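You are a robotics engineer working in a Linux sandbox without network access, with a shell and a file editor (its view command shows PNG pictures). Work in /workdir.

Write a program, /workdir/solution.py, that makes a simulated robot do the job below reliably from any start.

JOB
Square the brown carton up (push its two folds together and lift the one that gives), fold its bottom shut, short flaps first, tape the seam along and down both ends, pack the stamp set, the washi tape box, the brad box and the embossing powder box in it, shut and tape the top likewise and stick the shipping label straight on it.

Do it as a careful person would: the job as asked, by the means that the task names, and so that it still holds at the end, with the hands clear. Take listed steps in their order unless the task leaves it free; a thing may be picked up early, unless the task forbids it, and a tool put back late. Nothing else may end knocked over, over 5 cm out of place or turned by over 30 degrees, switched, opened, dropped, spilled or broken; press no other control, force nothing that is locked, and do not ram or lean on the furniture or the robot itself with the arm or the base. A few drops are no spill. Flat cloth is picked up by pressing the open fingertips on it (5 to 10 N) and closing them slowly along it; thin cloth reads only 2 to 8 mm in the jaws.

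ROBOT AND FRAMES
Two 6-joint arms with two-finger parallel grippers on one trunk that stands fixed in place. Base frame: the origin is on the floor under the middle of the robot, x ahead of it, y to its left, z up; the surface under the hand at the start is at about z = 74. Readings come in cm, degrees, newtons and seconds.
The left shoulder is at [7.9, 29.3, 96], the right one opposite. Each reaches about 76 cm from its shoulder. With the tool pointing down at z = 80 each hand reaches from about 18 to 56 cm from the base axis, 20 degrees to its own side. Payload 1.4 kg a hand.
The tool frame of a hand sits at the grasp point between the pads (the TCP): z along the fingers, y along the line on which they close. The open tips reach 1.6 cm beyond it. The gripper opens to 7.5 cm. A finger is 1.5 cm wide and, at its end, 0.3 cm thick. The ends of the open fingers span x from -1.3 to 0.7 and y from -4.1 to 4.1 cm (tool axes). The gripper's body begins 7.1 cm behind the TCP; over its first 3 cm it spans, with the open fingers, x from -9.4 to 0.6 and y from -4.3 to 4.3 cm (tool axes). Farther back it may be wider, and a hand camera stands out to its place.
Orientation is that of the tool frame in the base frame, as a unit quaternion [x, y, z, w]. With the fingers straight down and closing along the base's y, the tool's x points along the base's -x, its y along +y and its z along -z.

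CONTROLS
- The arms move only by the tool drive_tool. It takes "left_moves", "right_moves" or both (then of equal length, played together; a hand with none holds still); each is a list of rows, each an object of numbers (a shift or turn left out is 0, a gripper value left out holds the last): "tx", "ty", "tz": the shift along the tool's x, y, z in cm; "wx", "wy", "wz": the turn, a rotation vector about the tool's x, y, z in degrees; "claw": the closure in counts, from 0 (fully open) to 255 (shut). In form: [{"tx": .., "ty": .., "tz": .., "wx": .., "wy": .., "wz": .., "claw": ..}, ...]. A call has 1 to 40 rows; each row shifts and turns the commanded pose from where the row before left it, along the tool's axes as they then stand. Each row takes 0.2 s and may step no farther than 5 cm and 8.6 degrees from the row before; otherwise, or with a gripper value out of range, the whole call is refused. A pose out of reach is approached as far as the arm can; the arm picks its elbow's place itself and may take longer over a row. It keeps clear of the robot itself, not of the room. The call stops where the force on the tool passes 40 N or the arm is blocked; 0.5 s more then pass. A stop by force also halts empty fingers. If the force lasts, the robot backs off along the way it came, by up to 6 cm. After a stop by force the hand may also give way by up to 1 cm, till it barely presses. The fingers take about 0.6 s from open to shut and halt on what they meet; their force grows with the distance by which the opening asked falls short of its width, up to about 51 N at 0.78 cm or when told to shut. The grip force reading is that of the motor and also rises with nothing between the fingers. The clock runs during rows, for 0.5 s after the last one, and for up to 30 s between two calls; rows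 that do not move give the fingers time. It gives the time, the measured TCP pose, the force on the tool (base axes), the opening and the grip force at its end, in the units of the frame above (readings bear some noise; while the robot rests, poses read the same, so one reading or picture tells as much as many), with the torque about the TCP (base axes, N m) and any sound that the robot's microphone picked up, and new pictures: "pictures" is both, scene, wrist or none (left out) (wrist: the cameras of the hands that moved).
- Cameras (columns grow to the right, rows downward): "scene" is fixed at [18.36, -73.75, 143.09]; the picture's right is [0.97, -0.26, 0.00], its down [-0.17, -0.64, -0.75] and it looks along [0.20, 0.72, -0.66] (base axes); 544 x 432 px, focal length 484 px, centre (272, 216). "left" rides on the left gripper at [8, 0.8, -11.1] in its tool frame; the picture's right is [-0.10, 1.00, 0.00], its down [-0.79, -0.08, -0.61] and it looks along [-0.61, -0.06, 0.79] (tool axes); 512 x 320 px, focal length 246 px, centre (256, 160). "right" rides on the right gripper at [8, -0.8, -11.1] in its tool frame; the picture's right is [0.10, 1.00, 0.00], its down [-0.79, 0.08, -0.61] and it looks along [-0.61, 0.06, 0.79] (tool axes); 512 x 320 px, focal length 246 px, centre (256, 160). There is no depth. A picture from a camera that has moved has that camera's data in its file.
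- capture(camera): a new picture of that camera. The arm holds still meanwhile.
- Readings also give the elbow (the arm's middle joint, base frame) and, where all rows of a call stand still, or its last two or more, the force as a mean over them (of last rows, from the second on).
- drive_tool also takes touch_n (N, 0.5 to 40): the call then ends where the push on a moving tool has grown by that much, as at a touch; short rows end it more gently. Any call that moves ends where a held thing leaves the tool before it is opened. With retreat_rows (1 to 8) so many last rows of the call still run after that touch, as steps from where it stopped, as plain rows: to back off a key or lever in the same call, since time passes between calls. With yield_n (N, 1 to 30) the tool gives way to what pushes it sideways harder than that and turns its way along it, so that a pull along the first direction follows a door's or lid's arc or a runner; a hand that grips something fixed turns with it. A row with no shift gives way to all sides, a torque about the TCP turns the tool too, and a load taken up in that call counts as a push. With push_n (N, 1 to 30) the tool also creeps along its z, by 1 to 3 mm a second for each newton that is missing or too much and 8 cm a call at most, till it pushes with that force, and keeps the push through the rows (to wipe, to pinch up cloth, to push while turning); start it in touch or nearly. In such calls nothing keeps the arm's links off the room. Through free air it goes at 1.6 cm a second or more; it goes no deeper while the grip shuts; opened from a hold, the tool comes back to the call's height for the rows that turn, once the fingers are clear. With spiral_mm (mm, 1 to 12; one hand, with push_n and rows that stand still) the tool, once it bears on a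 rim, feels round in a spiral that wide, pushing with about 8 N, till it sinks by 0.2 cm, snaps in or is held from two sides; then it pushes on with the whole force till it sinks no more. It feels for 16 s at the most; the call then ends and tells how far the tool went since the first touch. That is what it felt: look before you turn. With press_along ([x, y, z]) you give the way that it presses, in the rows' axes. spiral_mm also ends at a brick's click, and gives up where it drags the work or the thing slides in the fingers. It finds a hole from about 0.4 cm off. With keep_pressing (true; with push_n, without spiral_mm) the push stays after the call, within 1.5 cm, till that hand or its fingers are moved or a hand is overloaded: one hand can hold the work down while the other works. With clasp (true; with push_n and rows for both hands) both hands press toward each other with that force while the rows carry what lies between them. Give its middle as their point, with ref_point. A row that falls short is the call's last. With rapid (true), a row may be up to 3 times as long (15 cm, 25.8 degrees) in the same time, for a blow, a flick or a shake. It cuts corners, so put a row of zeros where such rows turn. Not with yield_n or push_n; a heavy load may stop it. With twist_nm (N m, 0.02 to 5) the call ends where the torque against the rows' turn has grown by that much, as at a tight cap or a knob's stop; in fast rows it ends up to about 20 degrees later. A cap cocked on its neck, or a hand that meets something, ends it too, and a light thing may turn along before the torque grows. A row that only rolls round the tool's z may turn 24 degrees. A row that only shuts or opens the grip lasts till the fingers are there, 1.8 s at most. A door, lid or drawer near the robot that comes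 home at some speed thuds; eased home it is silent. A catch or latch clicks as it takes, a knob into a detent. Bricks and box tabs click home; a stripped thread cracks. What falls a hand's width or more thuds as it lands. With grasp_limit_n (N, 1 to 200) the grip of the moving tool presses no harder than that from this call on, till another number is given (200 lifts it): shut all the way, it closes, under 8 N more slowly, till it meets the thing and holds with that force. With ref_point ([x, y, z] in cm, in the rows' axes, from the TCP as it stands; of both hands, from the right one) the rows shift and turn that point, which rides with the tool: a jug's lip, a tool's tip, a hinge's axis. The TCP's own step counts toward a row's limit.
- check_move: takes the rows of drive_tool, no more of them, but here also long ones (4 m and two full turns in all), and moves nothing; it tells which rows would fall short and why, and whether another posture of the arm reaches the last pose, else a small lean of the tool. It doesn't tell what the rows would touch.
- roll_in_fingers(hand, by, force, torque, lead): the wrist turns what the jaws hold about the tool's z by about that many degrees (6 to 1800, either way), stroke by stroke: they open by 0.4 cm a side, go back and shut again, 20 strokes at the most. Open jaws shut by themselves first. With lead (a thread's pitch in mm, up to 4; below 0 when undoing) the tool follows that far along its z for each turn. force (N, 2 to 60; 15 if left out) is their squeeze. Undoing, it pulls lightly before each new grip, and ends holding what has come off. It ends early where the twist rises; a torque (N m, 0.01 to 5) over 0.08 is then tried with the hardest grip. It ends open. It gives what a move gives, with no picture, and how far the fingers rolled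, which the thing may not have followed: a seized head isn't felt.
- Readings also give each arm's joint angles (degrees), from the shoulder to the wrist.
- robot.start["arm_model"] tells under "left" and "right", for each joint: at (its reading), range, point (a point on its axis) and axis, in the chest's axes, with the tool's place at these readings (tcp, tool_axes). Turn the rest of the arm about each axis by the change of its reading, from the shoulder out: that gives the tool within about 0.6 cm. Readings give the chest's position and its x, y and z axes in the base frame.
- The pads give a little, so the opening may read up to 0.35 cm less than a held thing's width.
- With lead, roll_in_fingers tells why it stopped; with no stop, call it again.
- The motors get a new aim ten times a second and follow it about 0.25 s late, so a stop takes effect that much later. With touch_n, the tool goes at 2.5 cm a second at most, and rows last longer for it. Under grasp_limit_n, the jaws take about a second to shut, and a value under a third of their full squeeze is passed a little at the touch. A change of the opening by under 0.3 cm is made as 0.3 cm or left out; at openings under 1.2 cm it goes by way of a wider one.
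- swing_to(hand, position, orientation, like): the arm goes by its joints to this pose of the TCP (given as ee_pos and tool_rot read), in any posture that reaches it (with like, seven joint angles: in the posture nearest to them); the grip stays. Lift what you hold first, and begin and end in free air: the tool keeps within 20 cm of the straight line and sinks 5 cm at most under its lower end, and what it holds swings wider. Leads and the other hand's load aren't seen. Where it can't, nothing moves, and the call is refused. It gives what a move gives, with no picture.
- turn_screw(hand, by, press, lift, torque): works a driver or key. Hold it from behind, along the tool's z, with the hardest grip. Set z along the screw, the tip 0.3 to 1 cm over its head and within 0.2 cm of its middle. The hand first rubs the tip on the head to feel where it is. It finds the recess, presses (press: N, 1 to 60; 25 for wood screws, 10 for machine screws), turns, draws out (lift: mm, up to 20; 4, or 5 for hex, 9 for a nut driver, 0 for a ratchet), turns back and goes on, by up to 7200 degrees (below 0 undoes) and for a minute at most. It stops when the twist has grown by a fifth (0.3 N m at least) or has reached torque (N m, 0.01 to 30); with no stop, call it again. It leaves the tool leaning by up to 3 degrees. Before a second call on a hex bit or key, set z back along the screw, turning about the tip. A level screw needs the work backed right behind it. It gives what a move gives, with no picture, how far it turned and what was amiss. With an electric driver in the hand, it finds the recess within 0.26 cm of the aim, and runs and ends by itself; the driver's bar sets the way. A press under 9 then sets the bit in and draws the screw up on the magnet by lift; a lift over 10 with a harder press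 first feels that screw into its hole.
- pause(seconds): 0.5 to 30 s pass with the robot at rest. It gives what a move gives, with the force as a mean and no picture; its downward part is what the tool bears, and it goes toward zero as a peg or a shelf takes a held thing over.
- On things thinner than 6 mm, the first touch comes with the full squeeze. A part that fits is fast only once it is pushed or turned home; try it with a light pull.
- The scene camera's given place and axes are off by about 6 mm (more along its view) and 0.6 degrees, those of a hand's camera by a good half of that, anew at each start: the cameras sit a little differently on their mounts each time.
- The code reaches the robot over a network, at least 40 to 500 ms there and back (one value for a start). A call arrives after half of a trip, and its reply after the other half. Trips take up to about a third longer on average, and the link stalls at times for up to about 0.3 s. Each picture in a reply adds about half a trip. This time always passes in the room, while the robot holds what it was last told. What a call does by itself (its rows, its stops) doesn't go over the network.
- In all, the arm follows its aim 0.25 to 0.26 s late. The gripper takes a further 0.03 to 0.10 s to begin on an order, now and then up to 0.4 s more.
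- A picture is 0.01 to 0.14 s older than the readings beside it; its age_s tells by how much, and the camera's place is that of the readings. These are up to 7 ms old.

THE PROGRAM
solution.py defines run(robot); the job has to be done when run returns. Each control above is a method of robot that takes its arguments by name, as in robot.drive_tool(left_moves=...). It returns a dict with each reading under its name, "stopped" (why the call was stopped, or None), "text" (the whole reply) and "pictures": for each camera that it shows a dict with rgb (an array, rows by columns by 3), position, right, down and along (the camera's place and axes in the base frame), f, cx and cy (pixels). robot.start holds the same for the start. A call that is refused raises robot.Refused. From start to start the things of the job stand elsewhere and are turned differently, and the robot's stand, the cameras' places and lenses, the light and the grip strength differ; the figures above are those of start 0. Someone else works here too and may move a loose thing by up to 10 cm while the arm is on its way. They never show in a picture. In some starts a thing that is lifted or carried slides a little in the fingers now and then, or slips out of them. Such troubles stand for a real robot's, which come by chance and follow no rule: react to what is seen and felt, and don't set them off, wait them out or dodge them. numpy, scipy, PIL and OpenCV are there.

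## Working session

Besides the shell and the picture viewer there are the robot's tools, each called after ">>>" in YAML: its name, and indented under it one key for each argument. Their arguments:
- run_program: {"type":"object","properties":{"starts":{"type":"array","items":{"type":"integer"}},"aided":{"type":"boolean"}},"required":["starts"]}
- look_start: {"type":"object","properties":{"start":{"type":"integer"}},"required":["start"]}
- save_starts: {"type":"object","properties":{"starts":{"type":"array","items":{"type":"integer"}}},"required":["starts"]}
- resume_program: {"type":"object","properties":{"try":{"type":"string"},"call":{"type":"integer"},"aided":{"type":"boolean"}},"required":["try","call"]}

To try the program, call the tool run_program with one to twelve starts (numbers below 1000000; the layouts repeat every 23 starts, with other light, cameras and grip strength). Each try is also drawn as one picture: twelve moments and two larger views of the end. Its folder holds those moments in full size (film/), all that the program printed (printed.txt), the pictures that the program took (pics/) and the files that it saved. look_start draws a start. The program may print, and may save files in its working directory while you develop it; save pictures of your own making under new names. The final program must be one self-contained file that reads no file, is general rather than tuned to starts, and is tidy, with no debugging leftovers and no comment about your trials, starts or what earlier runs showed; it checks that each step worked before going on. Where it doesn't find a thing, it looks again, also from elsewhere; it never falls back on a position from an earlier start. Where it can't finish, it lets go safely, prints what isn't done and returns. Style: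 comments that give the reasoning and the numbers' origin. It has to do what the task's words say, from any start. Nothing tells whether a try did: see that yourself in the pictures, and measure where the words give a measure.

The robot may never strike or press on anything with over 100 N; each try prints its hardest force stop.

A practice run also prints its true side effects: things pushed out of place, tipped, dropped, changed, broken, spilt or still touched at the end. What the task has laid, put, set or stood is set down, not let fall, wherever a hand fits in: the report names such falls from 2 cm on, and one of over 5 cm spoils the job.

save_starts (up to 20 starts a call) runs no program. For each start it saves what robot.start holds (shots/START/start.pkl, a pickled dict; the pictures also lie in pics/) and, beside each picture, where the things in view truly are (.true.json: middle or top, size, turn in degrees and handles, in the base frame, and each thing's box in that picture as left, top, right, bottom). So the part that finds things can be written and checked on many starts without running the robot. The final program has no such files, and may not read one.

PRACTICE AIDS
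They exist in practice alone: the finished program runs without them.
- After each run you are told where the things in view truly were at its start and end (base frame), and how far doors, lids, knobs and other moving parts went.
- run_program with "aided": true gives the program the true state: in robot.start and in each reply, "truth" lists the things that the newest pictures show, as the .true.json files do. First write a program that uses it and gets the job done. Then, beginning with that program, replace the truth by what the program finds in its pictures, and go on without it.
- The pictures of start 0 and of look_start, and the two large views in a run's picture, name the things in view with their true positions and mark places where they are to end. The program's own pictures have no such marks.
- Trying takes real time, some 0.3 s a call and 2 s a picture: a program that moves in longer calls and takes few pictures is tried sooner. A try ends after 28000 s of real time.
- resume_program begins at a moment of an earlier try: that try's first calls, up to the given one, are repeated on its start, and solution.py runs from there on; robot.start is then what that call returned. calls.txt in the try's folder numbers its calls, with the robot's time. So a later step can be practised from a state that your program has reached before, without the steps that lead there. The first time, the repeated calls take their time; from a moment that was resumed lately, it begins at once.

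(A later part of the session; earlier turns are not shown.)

>>> run_program:
  starts: [13]
  aided: true

```text
start 13: the program ran to its end; ended at 328 s after 145 calls; force stops 0; side effects: tape gun was pushed out of place; picture: runs/064_start13/film.png
truly, at the start (base frame, cm): brown carton middle [36.8, -6.3, 74.2], turned -91.0 degrees; stamp set middle [31.6, 10.8, 75.5], turned -42.0 degrees; brown carton inside top [32.6, -6.2, 81.3], turned -91.0 degrees; washi tape box middle [28.4, 20.3, 75.9], turned 1.0 degrees; brad box middle [46.5, 8.0, 75.2], turned 86.0 degrees; embossing powder box middle [46.3, 18.0, 75.7], turned 12.0 degrees; shipping label middle [56.2, 17.2, 81.5], turned -87.0 degrees; brown carton left bottom flap middle [28.9, -3.1, 74.8], turned to 0.0 degrees (shut 90.0, open 0.0); brown carton front bottom flap middle [28.4, -6.1, 74.2], turned to 0.0 degrees (shut 90.0, open 0.0); brown carton back bottom flap middle [28.1, -20.1, 75.1], turned to 0.0 degrees (shut 90.0, open 0.0); brown carton left wall middle [36.9, -3.3, 74.8], turned to 2.0 degrees (shut 90.0, open 0.0); brown carton right bottom flap middle [28.4, -23.1, 74.4], turned to -0.0 degrees (shut 90.0, open 0.0); brown carton back wall middle [36.5, -20.3, 75.1], turned to 178.0 degrees (shut 90.0, open 0.0); brown carton right wall middle [36.4, -23.3, 74.4], turned to 2.0 degrees (shut 90.0, open 0.0); brown carton left top flap middle [44.9, -3.5, 74.8], turned to 0.0 degrees (shut 90.0, open 0.0); brown carton front top flap middle [45.2, -6.5, 74.2], turned to 0.0 degrees (shut 90.0, open 0.0)
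truly, at the end (base frame, cm): brown carton middle [27.2, -6.4, 85.9], turned -67.0 degrees; stamp set middle [31.6, 11.0, 75.5], turned -40.0 degrees; brown carton inside top [33.8, -3.6, 90.1], turned -67.0 degrees; washi tape box middle [28.4, 20.3, 75.9], turned 1.0 degrees; brad box middle [46.5, 8.0, 75.2], turned 86.0 degrees; embossing powder box middle [46.3, 18.0, 75.7], turned 12.0 degrees; shipping label middle [56.2, 17.2, 81.5], turned -87.0 degrees; brown carton left bottom flap middle [30.5, 2.9, 93.8], turned to 11.2 degrees (shut 90.0, open 0.0); brown carton front bottom flap middle [27.1, -6.5, 94.3], turned to -1.4 degrees (shut 90.0, open 0.0); brown carton right bottom flap middle [38.2, -14.2, 93.7], turned to 16.3 degrees (shut 90.0, open 0.0); brown carton left wall middle [30.4, 3.6, 85.9], turned to 71.2 degrees (shut 90.0, open 0.0); brown carton back bottom flap middle [41.7, -5.1, 94.3], turned to -2.8 degrees (shut 90.0, open 0.0); brown carton right wall middle [38.3, -15.2, 85.9], turned to 71.2 degrees (shut 90.0, open 0.0); brown carton left top flap middle [30.4, 3.5, 77.9], turned to 1.0 degrees (shut 90.0, open 0.0); brown carton back wall middle [41.5, -5.2, 85.9], turned to 108.8 degrees (shut 90.0, open 0.0); brown carton front top flap middle [27.2, -6.4, 77.5], turned to 0.9 degrees (shut 90.0, open 0.0)
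truly, parts that move: brown carton left bottom flap turns from 90 (shut) to 0 (open) degrees: 0 at the start, 0 to 26.5 on the way, 11.2 at the end; brown carton front bottom flap turns from 90 (shut) to 0 (open) degrees: 0 at the start, -6 to 0.1 on the way, -1.4 at the end; brown carton back bottom flap turns from 90 (shut) to 0 (open) degrees: 0 at the start, -9.2 to 0 on the way, -2.8 at the end; brown carton left wall turns from 90 (shut) to 0 (open) degrees: 2 at the start, 2 to 135 on the way, 71.2 at the end; brown carton right bottom flap turns from 90 (shut) to 0 (open) degrees: -0 at the start, -0 to 42.7 on the way, 16.3 at the end; brown carton back wall turns from 90 (shut) to 0 (open) degrees: 178 at the start, 45 to 178 on the way, 108.8 at the end; brown carton right wall turns from 90 (shut) to 0 (open) degrees: 2 at the start, 2 to 135 on the way, 71.2 at the end; brown carton left top flap turns from 90 (shut) to 0 (open) degrees: 0 at the start, 0 to 1.1 on the way, 1 at the end
#53 leaflet [61.9 -12.9 74.0] 0.37 0.57 
MARK seen 53 t 100.3
   real 62 s
#56 stage [42.5 -42.0 10.2] [43.1 -48.9 25.2] 2.9 
#58 confirm tape  [-0.0 -0.1 -1.1] 1.1 
#61 seize tape  2.2 [-0.2 0.1 -0.2] 
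MARK staged 67 t 138.5
   real 14 s
#72 watch C(36.6,-13.5,-1.5 s2) 0.36 true(36.6,-13.3,74.6,-1.4) s2 b:0/-0/0/0 t:0/-0/0/0
#72 shear C(36.5,-13.5,-1.5 s2) (108) true(36.6,-13.3,74.6,-1.4) s2 b:0/-0/0/0 t:0/-0/0/0
#76 check C(37.2,-13.4,-1.7 s2) 0.29 1.0 
#78 touch [-0.4 0.4 -0.1] [-0.2 -0.1 0.4] 
#82 lift [0.1 -0.1 -0.1] [0.1 -0.5 -0.6] true(36.9,-13.3,75.5,-1.7) s9 b:0/-0/0/0 t:0/-0/0/0
#85 up [-0.0 0.2 -0.1] [0.1 -0.2 0.3] true(37.0,-6.8,81.8,-1.4) s86 b:0/-0/0/0 t:0/-0/0/0
#88 over [0.4 2.7 -2.7] [0.1 -1.9 1.1] true(37.2,-5.9,86.7,-2.0) s135 b:0/-0/0/0 t:1/-0/0/0
#96 watch C(37.0,-5.9,-1.5 s87) 0.36 true(36.8,-6.3,81.4,-0.8) s92 b:0/-0/0/0 t:1/-0/0/0
#96 shear C(37.0,-6.5,-1.3 s93) (33 61 78 87 106 117 136 144 125 111 72) true(36.8,-6.3,81.4,-0.8) s92 b:0/-0/0/0 t:1/-0/0/0
MARK square 96 t 196.1
   real 42 s
#101 check C(37.3,-6.4,-0.3 s93) 0.34 0.99 
#103 clamp 20.8 ((38 45 0) (47 55 0)) [0.1 0.0 -0.1] [0.1 -0.0 -0.0] 
#106 carried true(31.6,-5.8,87.9,-0.3) s88 b:0/-0/0/0 t:1/-0/0/0
#113 watch C(36.0,-5.6,0.3 s93) 0.36 true(36.1,-5.8,85.9,0.6) s88 b:0/-0/0/0 t:1/-0/1/1
MARK up 113 t 239.1
   real 27 s
#117 check C(36.3,-6.1,-0.8 s93) 0.35 1.0 
#124 shorts [1.6 1.6 4.0] [-1.0 -4.0 4.5] true(35.8,-7.0,85.9,3.1) s77 b:25/34/-3/-6 t:1/-0/-2/4
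#132 watch C(35.7,-8.1,22.9 s93) 0.19 true(34.3,-5.8,85.9,22.8) s71 b:11/16/-1/-3 t:1/-0/1/1
#137 watch C(33.7,-3.6,23.5 s93) 0.21 true(34.3,-5.8,85.9,22.8) s71 b:11/16/-1/-3 t:1/-0/1/1
#142 watch C(35.7,-8.1,24.1 s93) 0.25 true(34.3,-5.8,85.9,22.8) s71 b:11/16/-1/-3 t:1/-0/1/1
ne 2098, in run
    main(b)
    ~~~~^^^
  File "solution.py", line 2136, in main
    steps(b,'taped1')
    ~~~~~^^^^^^^^^^^^
  File "solution.py", line 2133, in steps
    t=time.time(); step(); b.done+=1; b.robot.mark(name,b); print('   real %.0f s'%(time.time()-t))
                   ~~~~^^
  File "solution.py", line 2024, in <lambda>
    ("shut1", lambda: self.shut(155)), ("taped1", self.tape), ("over", self.turn_over),
                      ~~~~~~~~~^^^^^
  File "solution.py", line 2005, in shut
    self.fold_longs()
    ~~~~~~~~~~~~~~~^^
  File "solution.py", line 1575, in fold_longs
    raise Trouble("the long flaps are out of reach")
<run_path>.Trouble: the long flaps are out of reach
```

```bash
cd /workdir && wc -l src/*.py exp/common.py tools/*.py && cat src/a_kin.py
```

```text
   154 src/a_kin.py
   142 src/arm0.py
   317 src/b_arm.py
   124 src/c_things.py
   274 src/d_see.py
    78 src/dev.py
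   357 src/e_bench.py
   373 src/f_carton.py
   234 src/g_tape.py
   157 src/h_pack.py
    36 src/i_job.py
   119 src/kin.py
    30 exp/common.py
     9 tools/build.py
    11 tools/cls.py
     9 tools/crop.py
    32 tools/dry.py
    22 tools/fitkin.py
    16 tools/layouts.py
    53 tools/lib.py
    33 tools/maps.py
    13 tools/mont.py
    16 tools/rect.py
    18 tools/stiff.py
    50 tools/truecam.py
    76 tools/world.py
  2753 total
import contextlib
import functools
import itertools
import math

import cv2
import numpy as np
from scipy.optimize import least_squares
from scipy.sparse.csgraph import dijkstra
from scipy.spatial.distance import cdist
from scipy.spatial.transform import Rotation

X, Y, Z = np.eye(3)
O = np.zeros(3)
SIDES = ("left", "right")
TABLE = 74.0


class Trouble(Exception):
    """A step did not work."""


class Stopped(Trouble):
    """The robot cut a move short."""


# ------------------------------------------------------------------ geometry


def V(*a):
    return np.array(a, float)


def norm(v):
    return float(np.linalg.norm(v))


def unit(v):
    return np.asarray(v, float) / np.linalg.norm(v)


def cos(deg):
    return np.cos(np.radians(deg))


def sin(deg):
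    return np.sin(np.radians(deg))


def wrap(deg, period=360.0):
    return (deg + period / 2) % period - period / 2


def turn(v):
    """The matrix of a rotation vector in degrees."""
    return cv2.Rodrigues(np.radians(np.asarray(v, float)))[0]


def rotvec(R):
    return np.degrees(Rotation.from_matrix(R).as_rotvec())


def Rx(deg):
    c, s = math.cos(math.radians(deg)), math.sin(math.radians(deg))
    return np.array([[1, 0, 0], [0, c, -s], [0, s, c]])


def Ry(deg):
    c, s = math.cos(math.radians(deg)), math.sin(math.radians(deg))
    return np.array([[c, 0, s], [0, 1, 0], [-s, 0, c]])


def Rz(deg):
    c, s = math.cos(math.radians(deg)), math.sin(math.radians(deg))
    return np.array([[c, -s, 0], [s, c, 0], [0, 0, 1]])


def heading(R):
    """The angle of the axes about the vertical, taken from their y."""
    return math.degrees(math.atan2(-R[0, 1], R[1, 1]))


def frame(z, x):
    """Axes with z as given and x as near to the given one as can be."""
    z = unit(z)
    x = unit(x - (x @ z) * z)
    return np.column_stack([x, np.cross(z, x), z])


CUBE = np.array(list(itertools.product((-0.5, 0.5), repeat=3)))


class Box:
    def __init__(self, centre, R, size):
        self.centre, self.R, self.size = np.asarray(centre, float), R, np.asarray(size, float)

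    def corners(self):
        return self.centre + (CUBE * self.size) @ self.R.T

    def distance(self, points):
        """Signed distance of the points from the box."""
        d = np.abs((points - self.centre) @ self.R) - self.size / 2
        return np.linalg.norm(np.maximum(d, 0), axis=-1) + np.minimum(d.max(-1), 0)


# ---------------------------------------------------------------- kinematics

# Link lengths and joint ranges are those of robot.start["arm_model"]; its third joint is fixed.
UPPER, FORE, FORE_UP, WRIST, HAND, TIP_OFF = 26.4, 24.5, 6.0, 7.4, 16.63, 4.4
Q_LOW, Q_HIGH = V(-148, -88, 2, -88, 2, -118), V(173, 118, 175, 88, 178, 118)
DOWN = np.diag([-1.0, 1.0, -1.0])  # fingers down, camera toward the robot


def shoulder(sign):
    return V(6, 30 * sign, 96)


def chain(sign, q):
    """A point on each joint's axis, the axes, and the tool pose; sign is +1 for the left arm."""
    R1 = Rz(-sign * q[0])
    p2 = shoulder(sign) + 2 * R1[:, 0]
    p3 = p2 + UPPER * (R1 @ Ry(q[1]))[:, 2]
    p4 = p3 + R1 @ Ry(q[1] + q[2] - 90) @ V(FORE, 0, FORE_UP)
    R4 = R1 @ Ry(q[1] + q[2] + q[3] - 180)
    p5 = p4 - WRIST * R4[:, 2]
    R5 = R4 @ Rx(sign * (q[4] - 90))
    R6 = R5 @ Rz(sign * q[5])
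    points = np.array([shoulder(sign), p2, p3, p4, p5, p5])
    axes = np.array([-sign * Z, R1[:, 1], R1[:, 1], R1[:, 1], sign * R4[:, 0], sign * R5[:, 2]])
    return points, axes, p5 + R6 @ V(-TIP_OFF, 0, -HAND), R6 @ DOWN


def forward(sign, q):
    return chain(sign, q)[2:]


def inverse(sign, p, R):
    """Joint angles (elbow up) for a tool pose, and how many cm the wrist could reach farther."""
    w = p - HAND * R[:, 2] - TIP_OFF * R[:, 0] - shoulder(sign)
    yaw = math.atan2(w[1], w[0])
    M = Rz(-math.degrees(yaw)) @ R @ DOWN
    side = math.asin(max(-1.0, min(1.0, -M[1, 2])))
    pitch = math.atan2(M[0, 2], M[2, 2])
    roll = math.atan2(M[1, 0], M[1, 1])
    r = math.hypot(w[0], w[1]) - 2 + WRIST * math.sin(pitch)
    h = w[2] + WRIST * math.cos(pitch)
    fore, d = math.hypot(FORE, FORE_UP), math.hypot(r, h)
    bend = math.acos(max(-1.0, min(1.0, (d * d - UPPER**2 - fore**2) / (2 * UPPER * fore))))
    q2 = math.atan2(r, h) - math.atan2(fore * math.sin(bend), UPPER + fore * math.cos(bend))
    q3 = bend + math.atan2(FORE_UP, FORE)
    q4 = (pitch - q2 - q3) % (2 * math.pi) - math.pi
    return np.degrees([-sign * yaw, q2, q3, q4, sign * side + math.pi / 2, sign * roll]), UPPER + fore - d
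```

```bash
cd /workdir && cat src/b_arm.py
```

```text
# ---------------------------------------------------------------------- arms

TIP = V(-0.3, 0, 1.6)  # the middle of the shut fingertips, in tool axes
STIFFNESS = V(80, 80, 80, 10, 10, 10)  # N m per radian: joint deflection against the force read
FLEX = V(0, 0.08, 0.05, 0.75, 1, 1)  # degrees per N m that the readings miss: pictures against readings
FRICTION = V(0.22, 0.55, 0.5, 0.4, 0.5, 0.4)  # degrees by which each joint rests short of its aim
# The finger's outline as the hand cameras show it: z, the x of its slanted edge, its thickness.
FINGER = ((1.6, -1.3, 0.3), (0, -1.9, 0.5), (-1.5, -3.0, 0.9), (-3, -4.5, 1.5), (-4.3, -6.7, 2.1),
          (-5.3, -9.4, 2.3), (-6.7, -9.4, 2.3))


# The robot's own stand: its platform, its post and the two arm bases.
STAND = [Box((-4, 0, 80), np.eye(3), (40, 88, 12)), Box((-3, 0, 125), np.eye(3), (14, 14, 80)),
         Box((6, 30, 91), np.eye(3), (13, 12, 12)), Box((6, -30, 91), np.eye(3), (13, 12, 12))]


@functools.lru_cache(maxsize=None)
def hand_shape(width):
    """The hand as balls (x, y, z, radius) in tool axes: fingers, rail, motor, camera."""
    balls = []
    for z, back, thick in FINGER:
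        for x in np.linspace(0.6, back, 2 + int(-back / 1.6)):
            balls += [(x, s * (width / 2 + y), z, 0) for s in (1, -1) for y in (0, thick)]
    balls += [(x, y, -8, 0.9) for x in (-8.5, -6.5, -4.4, -2.3, -0.3) for y in (-3.4, -1.2, 1.2, 3.4)]
    balls += [(-TIP_OFF, 0, z, 3.1) for z in (-10.5, -13, -15.5, -18)]
    balls += [(x, 0, -11.7, 0.9) for x in (0.5, 2.5, 4.5, 6.5)] + [(8.8, 0, -11.9, 2.2)]
    return np.array(balls)


TIP_BALLS = 28  # the first so many of them are the last 3 cm of the fingers


def clearance(balls, boxes):
    if not len(boxes):
        return 99.0
    R, centre, size = (np.array([getattr(box, k) for box in boxes]) for k in ("R", "centre", "size"))
    d = np.abs((balls[:, :3] - centre[:, None]) @ R) - size[:, None] / 2
    outside = np.maximum(d, 0)
    deepest = np.maximum(np.maximum(d[..., 0], d[..., 1]), d[..., 2])
    return (np.sqrt(np.einsum("ijk,ijk->ij", outside, outside)) + np.minimum(deepest, 0) - balls[:, 3]).min()


def separation(a, b):
    return (cdist(a[:, :3], b[:, :3]) - a[:, 3:] - b[:, 3]).min()


class Aim:
    """What a hand is to do: bring its point `at` to p, with axes R, and exert `push` there."""

    def __init__(self, p, R, at=TIP, push=O):
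        self.p, self.R, self.at, self.push = np.asarray(p, float), R, at, push

    def pose(self):
        return self.p - self.R @ self.at, self.R

    def moved(self, shift=O, push=O):
        return Aim(self.p + shift, self.R, self.at, push)

    def toward(self, other, share):
        p = self.p + self.R @ (other.at - self.at)
        R = self.R @ turn(share * rotvec(self.R.T @ other.R))
        return Aim(p + share * (other.p - p), R, other.at, self.push + share * (other.push - self.push))


class Arm:
    """One arm: its calibration, its readings, and the command that it holds."""

    def __init__(self, side, reading):
        self.side, self.sign = side, 1 if side == "left" else -1
        self.error = np.zeros(18)  # joint zeros, base turn and shift, camera turn and shift
        self.load = None  # (weight, centre of mass in tool axes) of what it carries
        self.cargo = np.zeros((0, 4))  # the same thing as balls in tool axes
        self.aim = Aim(O, DOWN)
        self.read(reading)
        self.rest()

    def read(self, reading):
        self.reading = np.array(reading[self.side + "_joint angles"])[[0, 1, 3, 4, 5, 6]]
        self.width = reading[self.side + "_grip_width"]
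        self.q = self.reading + FLEX * sum(self.torques(self.reading, self.aim))

    def rest(self):
        """Take the present place as the command, as the robot does after a stop."""
        self.sent, self.lead = self.reading.copy(), np.zeros(6)
        self.aim = Aim(*self.pose(), at=O)

    def torques(self, q, aim):
        """The joint torques from the arm's own weight, and from the load and the aim's push."""
        points, axes, p, R = chain(self.sign, q + self.error[:6])

        def torque(place, force):
            return np.cross(axes, (place - points) / 100) @ force

        links = torque((points[2] + 2.5 * points[3]) / 3.5, -14 * Z) * (np.arange(6) < 3)
        outside = torque(p + R @ aim.at, -aim.push)
        if self.load:
            outside += torque(p + R @ self.load[1], -self.load[0] * Z)
        return links + torque(p + R @ V(-3.5, 0, -12), -8 * Z), outside

    def command(self, q, aim):
        """The motors bear the arm's own weight, but yield to anything more."""
        own, outside = self.torques(q, aim)
        return q - FLEX * (own + outside) - np.degrees(outside / STIFFNESS)

    def to_world(self, p, R=None, error=None):
        error = self.error if error is None else error
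        B, s = turn(error[6:9]), shoulder(self.sign)
        p = s + (p - s) @ B.T + error[9:12]
        return p if R is None else (p, B @ R)

    def pose(self, q=None, error=None):
        """Where the tool truly is at these joint readings."""
        error = self.error if error is None else error
        return self.to_world(*forward(self.sign, (self.q if q is None else q) + error[:6]), error)

    def point(self):
        """Where the aim's point has got to."""
        p, R = self.pose()
        return p + R @ self.aim.at

    def joints(self, aim):
        """The joint angles at which the tool is at the aim, and how many cm of reach are left."""
        B, s = turn(self.error[6:9]), shoulder(self.sign)
        p, R = aim.pose()
        q, spare = inverse(self.sign, s + B.T @ (p - s - self.error[9:12]), B.T @ R)
        return q - self.error[:6], spare

    def margin(self, aim):
        """Degrees left to the nearest joint limit; a cm of reach counts as 8 of them."""
        q, spare = self.joints(aim)
        both = np.array([q, self.command(q, aim) if self.load or aim.push.any() else q])
        return min((both - Q_LOW).min(), (Q_HIGH - both).min(), 8 * (spare - 0.4), 2 * (both[:, 2].min() - 25))

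    def push(self):
        """The force that the aim's point exerts, from how far the joints are held off their command."""
        points, axes, p, R = chain(self.sign, self.q + self.error[:6])
        torque = np.radians(self.sent - self.lead - self.reading) * STIFFNESS + self.torques(self.q, self.aim.moved())[1]
        weight = 1 / (FRICTION * STIFFNESS)
        J = np.cross(axes, (p + R @ self.aim.at - points) / 100)
        return np.linalg.lstsq(J * weight[:, None], torque * weight, rcond=None)[0]

    def balls(self, q=None, width=None, true=True, cargo=None):
        """The hand, its cargo and the links as balls, where they truly are or where they are read."""
        q = (self.q if q is None else q) + true * self.error[:6]
        points, axes, p, R = chain(self.sign, q)
        hand = np.vstack([hand_shape(round(self.width if width is None else width, 1)),
                          self.cargo if cargo is None else cargo])
        share = np.linspace(0, 1, 7)[:, None]
        links = np.vstack([points[1] + share[3:] * (points[2] - points[1]), points[2] + share * (points[3] - points[2]),
                           (points[3] + points[4]) / 2, points[4] + np.outer((5, 7.5), self.sign * axes[4])])
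        centres = np.vstack([p + hand[:, :3] @ R.T, links])
        return np.c_[self.to_world(centres) if true else centres, np.r_[hand[:, 3], np.full(len(links), 3.7)]]


class Body:
    """Both arms, moved through drive_tool."""

    ROW = (4.0, 7.2)  # cm and degrees a row in free air, inside drive_tool's limits

    def __init__(self, robot):
        self.robot = robot
        self.left, self.right = self.arms = [Arm(side, robot.start) for side in SIDES]

    def send(self, commands, claws=None, **options):
        """Play lists of joint commands, leading each joint by its friction."""
        poses = {}
        for arm, qs in commands.items():
            poses[arm] = [forward(arm.sign, arm.sent)]
            for q in np.clip(qs, Q_LOW + 1, Q_HIGH - 1):
                arm.lead = np.clip(arm.lead + q - (arm.sent - arm.lead), -FRICTION, FRICTION)
                arm.sent = q + arm.lead
                poses[arm].append(forward(arm.sign, arm.sent))
        self.play(poses, claws, **options)

    def play(self, poses, claws=None, **options):
        rows = {arm: [] for arm in poses}
        for k in range(1, len(next(iter(poses.values())))):
            steps = {arm: (P[k - 1][1].T @ (P[k][0] - P[k - 1][0]), rotvec(P[k - 1][1].T @ P[k][1]))
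                     for arm, P in poses.items()}
            n = max(math.ceil(max(norm(t) / 4.95, norm(w) / 8.55, 0.5)) for t, w in steps.values())
            for arm, (t, w) in steps.items():
                for i in range(n):
                    step = [*turn(-w * i / n) @ t / n, *w / n]
                    rows[arm].append(dict(zip(("tx", "ty", "tz", "wx", "wy", "wz"), map(float, step))))
        for arm, width in (claws or {}).items():
            rows[arm][0]["claw"] = round(255 * (1 - min(max(width, 0), 7.5) / 7.5))
        for k in range(0, len(next(iter(rows.values()))), 40):
            reply = self.robot.drive_tool(**{a.side + "_moves": r[k:k + 40] for a, r in rows.items()}, **options)
            for arm in self.arms:
                arm.read(reply)
            if reply["stopped"] or "short by" in reply["text"]:
                for arm in rows:
                    arm.rest()
                raise Stopped(reply["stopped"] or "a pose is out of reach")

    def move(self, paths, step=2.0, swing=6.0, claws=None, **options):
        """Straight from aim to aim, at so many cm and degrees a row; paths maps arms to aims."""
        paths = {arm: p if isinstance(p, list) else [p] for arm, p in paths.items()}
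        commands = {arm: [] for arm in paths}
        for k in range(len(next(iter(paths.values())))):
            n = 1
            for arm, path in paths.items():
                a, b = arm.aim.toward(path[k], 0), path[k]
                n = max(n, norm(b.p - a.p) / step, norm(rotvec(a.R.T @ b.R)) / swing, norm(b.push - a.push) / 1.5)
            n = math.ceil(n)
            for arm, path in paths.items():
                aims = [arm.aim.toward(path[k], (i + 1) / n) for i in range(n)]
                commands[arm] += [arm.command(arm.joints(a)[0], a) for a in aims]
                arm.aim = path[k]
        self.send(commands, claws, **options)

    def room(self, qs, boxes, widths=None):
        """The least gap between the arms in qs, at those readings, and the boxes, the stand and each other.

        The robot guards itself by its readings, while real contact goes by the true places: both count.
        """
        shapes = [{arm: arm.balls(qs.get(arm), (widths or {}).get(arm), true) for arm in self.arms}
                  for true in (True, False)]
        return min(*(separation(*both.values()) for both in shapes),
                   *(clearance(shapes[0][arm], boxes) for arm in qs),
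                   *(clearance(both[arm], STAND) for both in shapes for arm in qs))

    def way(self, start, goal, boxes, widths):
        """Joint waypoints for the arms in goal, round the boxes: a road map, checked as it is used."""
        arms, rng = list(goal), np.random.default_rng(0)
        levers = np.tile(V(45, 45, 40, 28, 22, 16), len(arms)) * np.pi / 180  # cm a degree, at the most

        def split(q):
            return dict(zip(arms, q.reshape(-1, 6)))

        def room(q):
            return self.room(split(q), boxes, widths)

        def free(a, b):
            n = math.ceil(norm((b - a) * levers) / 2.5) + 1
            return all(room(a + (b - a) * k) > need for k in rng.permutation(np.arange(1, n)) / n)

        nodes = [np.concatenate([qs[arm] for arm in arms]) for qs in (start, goal)]
        need = min(2.5, room(nodes[0]) - 0.4, room(nodes[1]) - 0.4)
        if free(*nodes):
            return [goal]
        if len(arms) > 1:
            return None
        checked = {}
        for spread in (10, 18, 28, 40):
            for _ in range(60):
                q = nodes[0] + (nodes[1] - nodes[0]) * np.clip(rng.uniform(-0.4, 1.4), 0, 1)
                q = np.clip(q + spread * rng.normal(size=6), Q_LOW + 12, Q_HIGH - 12)
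                if q[2] > 35 and abs(q[0]) < 95 and room(q) > 3:
                    nodes.append(q)
            cost = cdist(nodes * levers, nodes * levers) + 8
            for (i, j), ok in checked.items():
                cost[i, j] = cost[j, i] = cost[i, j] * ok
            for _ in range(80):
                before = dijkstra(cost, indices=1, return_predecessors=True)[1]
                route = [0]
                while route[-1] >= 0 and route[-1] != 1:
                    route.append(before[route[-1]])
                if route[-1] < 0:
                    break
                for i, j in zip(route, route[1:]):
                    if (i, j) not in checked:
                        checked[i, j] = free(nodes[i], nodes[j])
                    if not checked[i, j]:
                        cost[i, j] = cost[j, i] = 0
                        break
                else:
                    return [split(nodes[i]) for i in route[1:]]
        return None

    def travel(self, aims, boxes, claws=None, pace=1.0):
        """Through free air to the aims: both arms at once where the way is straight, else in turn."""
        start = {arm: arm.q for arm in aims}
        goal = {arm: np.clip(arm.joints(aim)[0], Q_LOW + 1, Q_HIGH - 1) for arm, aim in aims.items()}
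        widths = {arm: max(arm.width, width) for arm, width in (claws or {}).items()}
        waypoints = self.way(start, goal, boxes, widths)
        if waypoints is None:
            if len(aims) == 1:
                raise Trouble("no free way for the %s arm" % next(iter(aims)).side)
            for arm in sorted(aims, key=lambda a: -self.room({a: goal[a]}, [])):
                self.travel({arm: aims[arm]}, boxes, {a: w for a, w in (claws or {}).items() if a is arm}, pace)
            return
        commands = {arm: [] for arm in aims}
        for a, b in zip([start] + waypoints, waypoints):
            n = 0
            for arm in aims:
                P = [forward(arm.sign, a[arm] + (b[arm] - a[arm]) * k / 12) for k in range(13)]
                n = max(n, *(max(norm(p - o) / self.ROW[0], norm(rotvec(Q.T @ R)) / self.ROW[1])
                             for (o, Q), (p, R) in zip(P, P[1:])))
            n = math.ceil(12 * n / pace + 0.01)
            for arm in aims:  # one row of rest at each waypoint keeps the arm from cutting the corner
                commands[arm] += [arm.command(a[arm] + (b[arm] - a[arm]) * min(1, (k + 1) / n), aims[arm])
                                  for k in range(n + 1)]
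        for arm, aim in aims.items():
            arm.aim = aim
        self.send(commands, claws)

    def grip(self, claws, **options):
        self.play({arm: [forward(arm.sign, arm.sent)] * 2 for arm in claws}, claws, **options)

    def settle(self, *arms, within=0.2):
        """Work off what friction has left between the aims and the readings, in free air."""
        for _ in range(3):
            poses = {}
            for arm in arms:
                if norm(arm.point() - arm.aim.p) > within:
                    q = arm.joints(arm.aim)[0]
                    miss, before = q - arm.q, forward(arm.sign, arm.sent)
                    back = (miss * arm.lead < 0) & (np.abs(miss) > 0.2)
                    arm.lead = np.clip(np.where(back, np.sign(miss) * FRICTION, arm.lead + miss), -2.5, 2.5)
                    arm.sent = arm.command(q, arm.aim) + arm.lead
                    poses[arm] = [before, forward(arm.sign, arm.sent)]
            if not poses:
                return
            self.play(poses)
```

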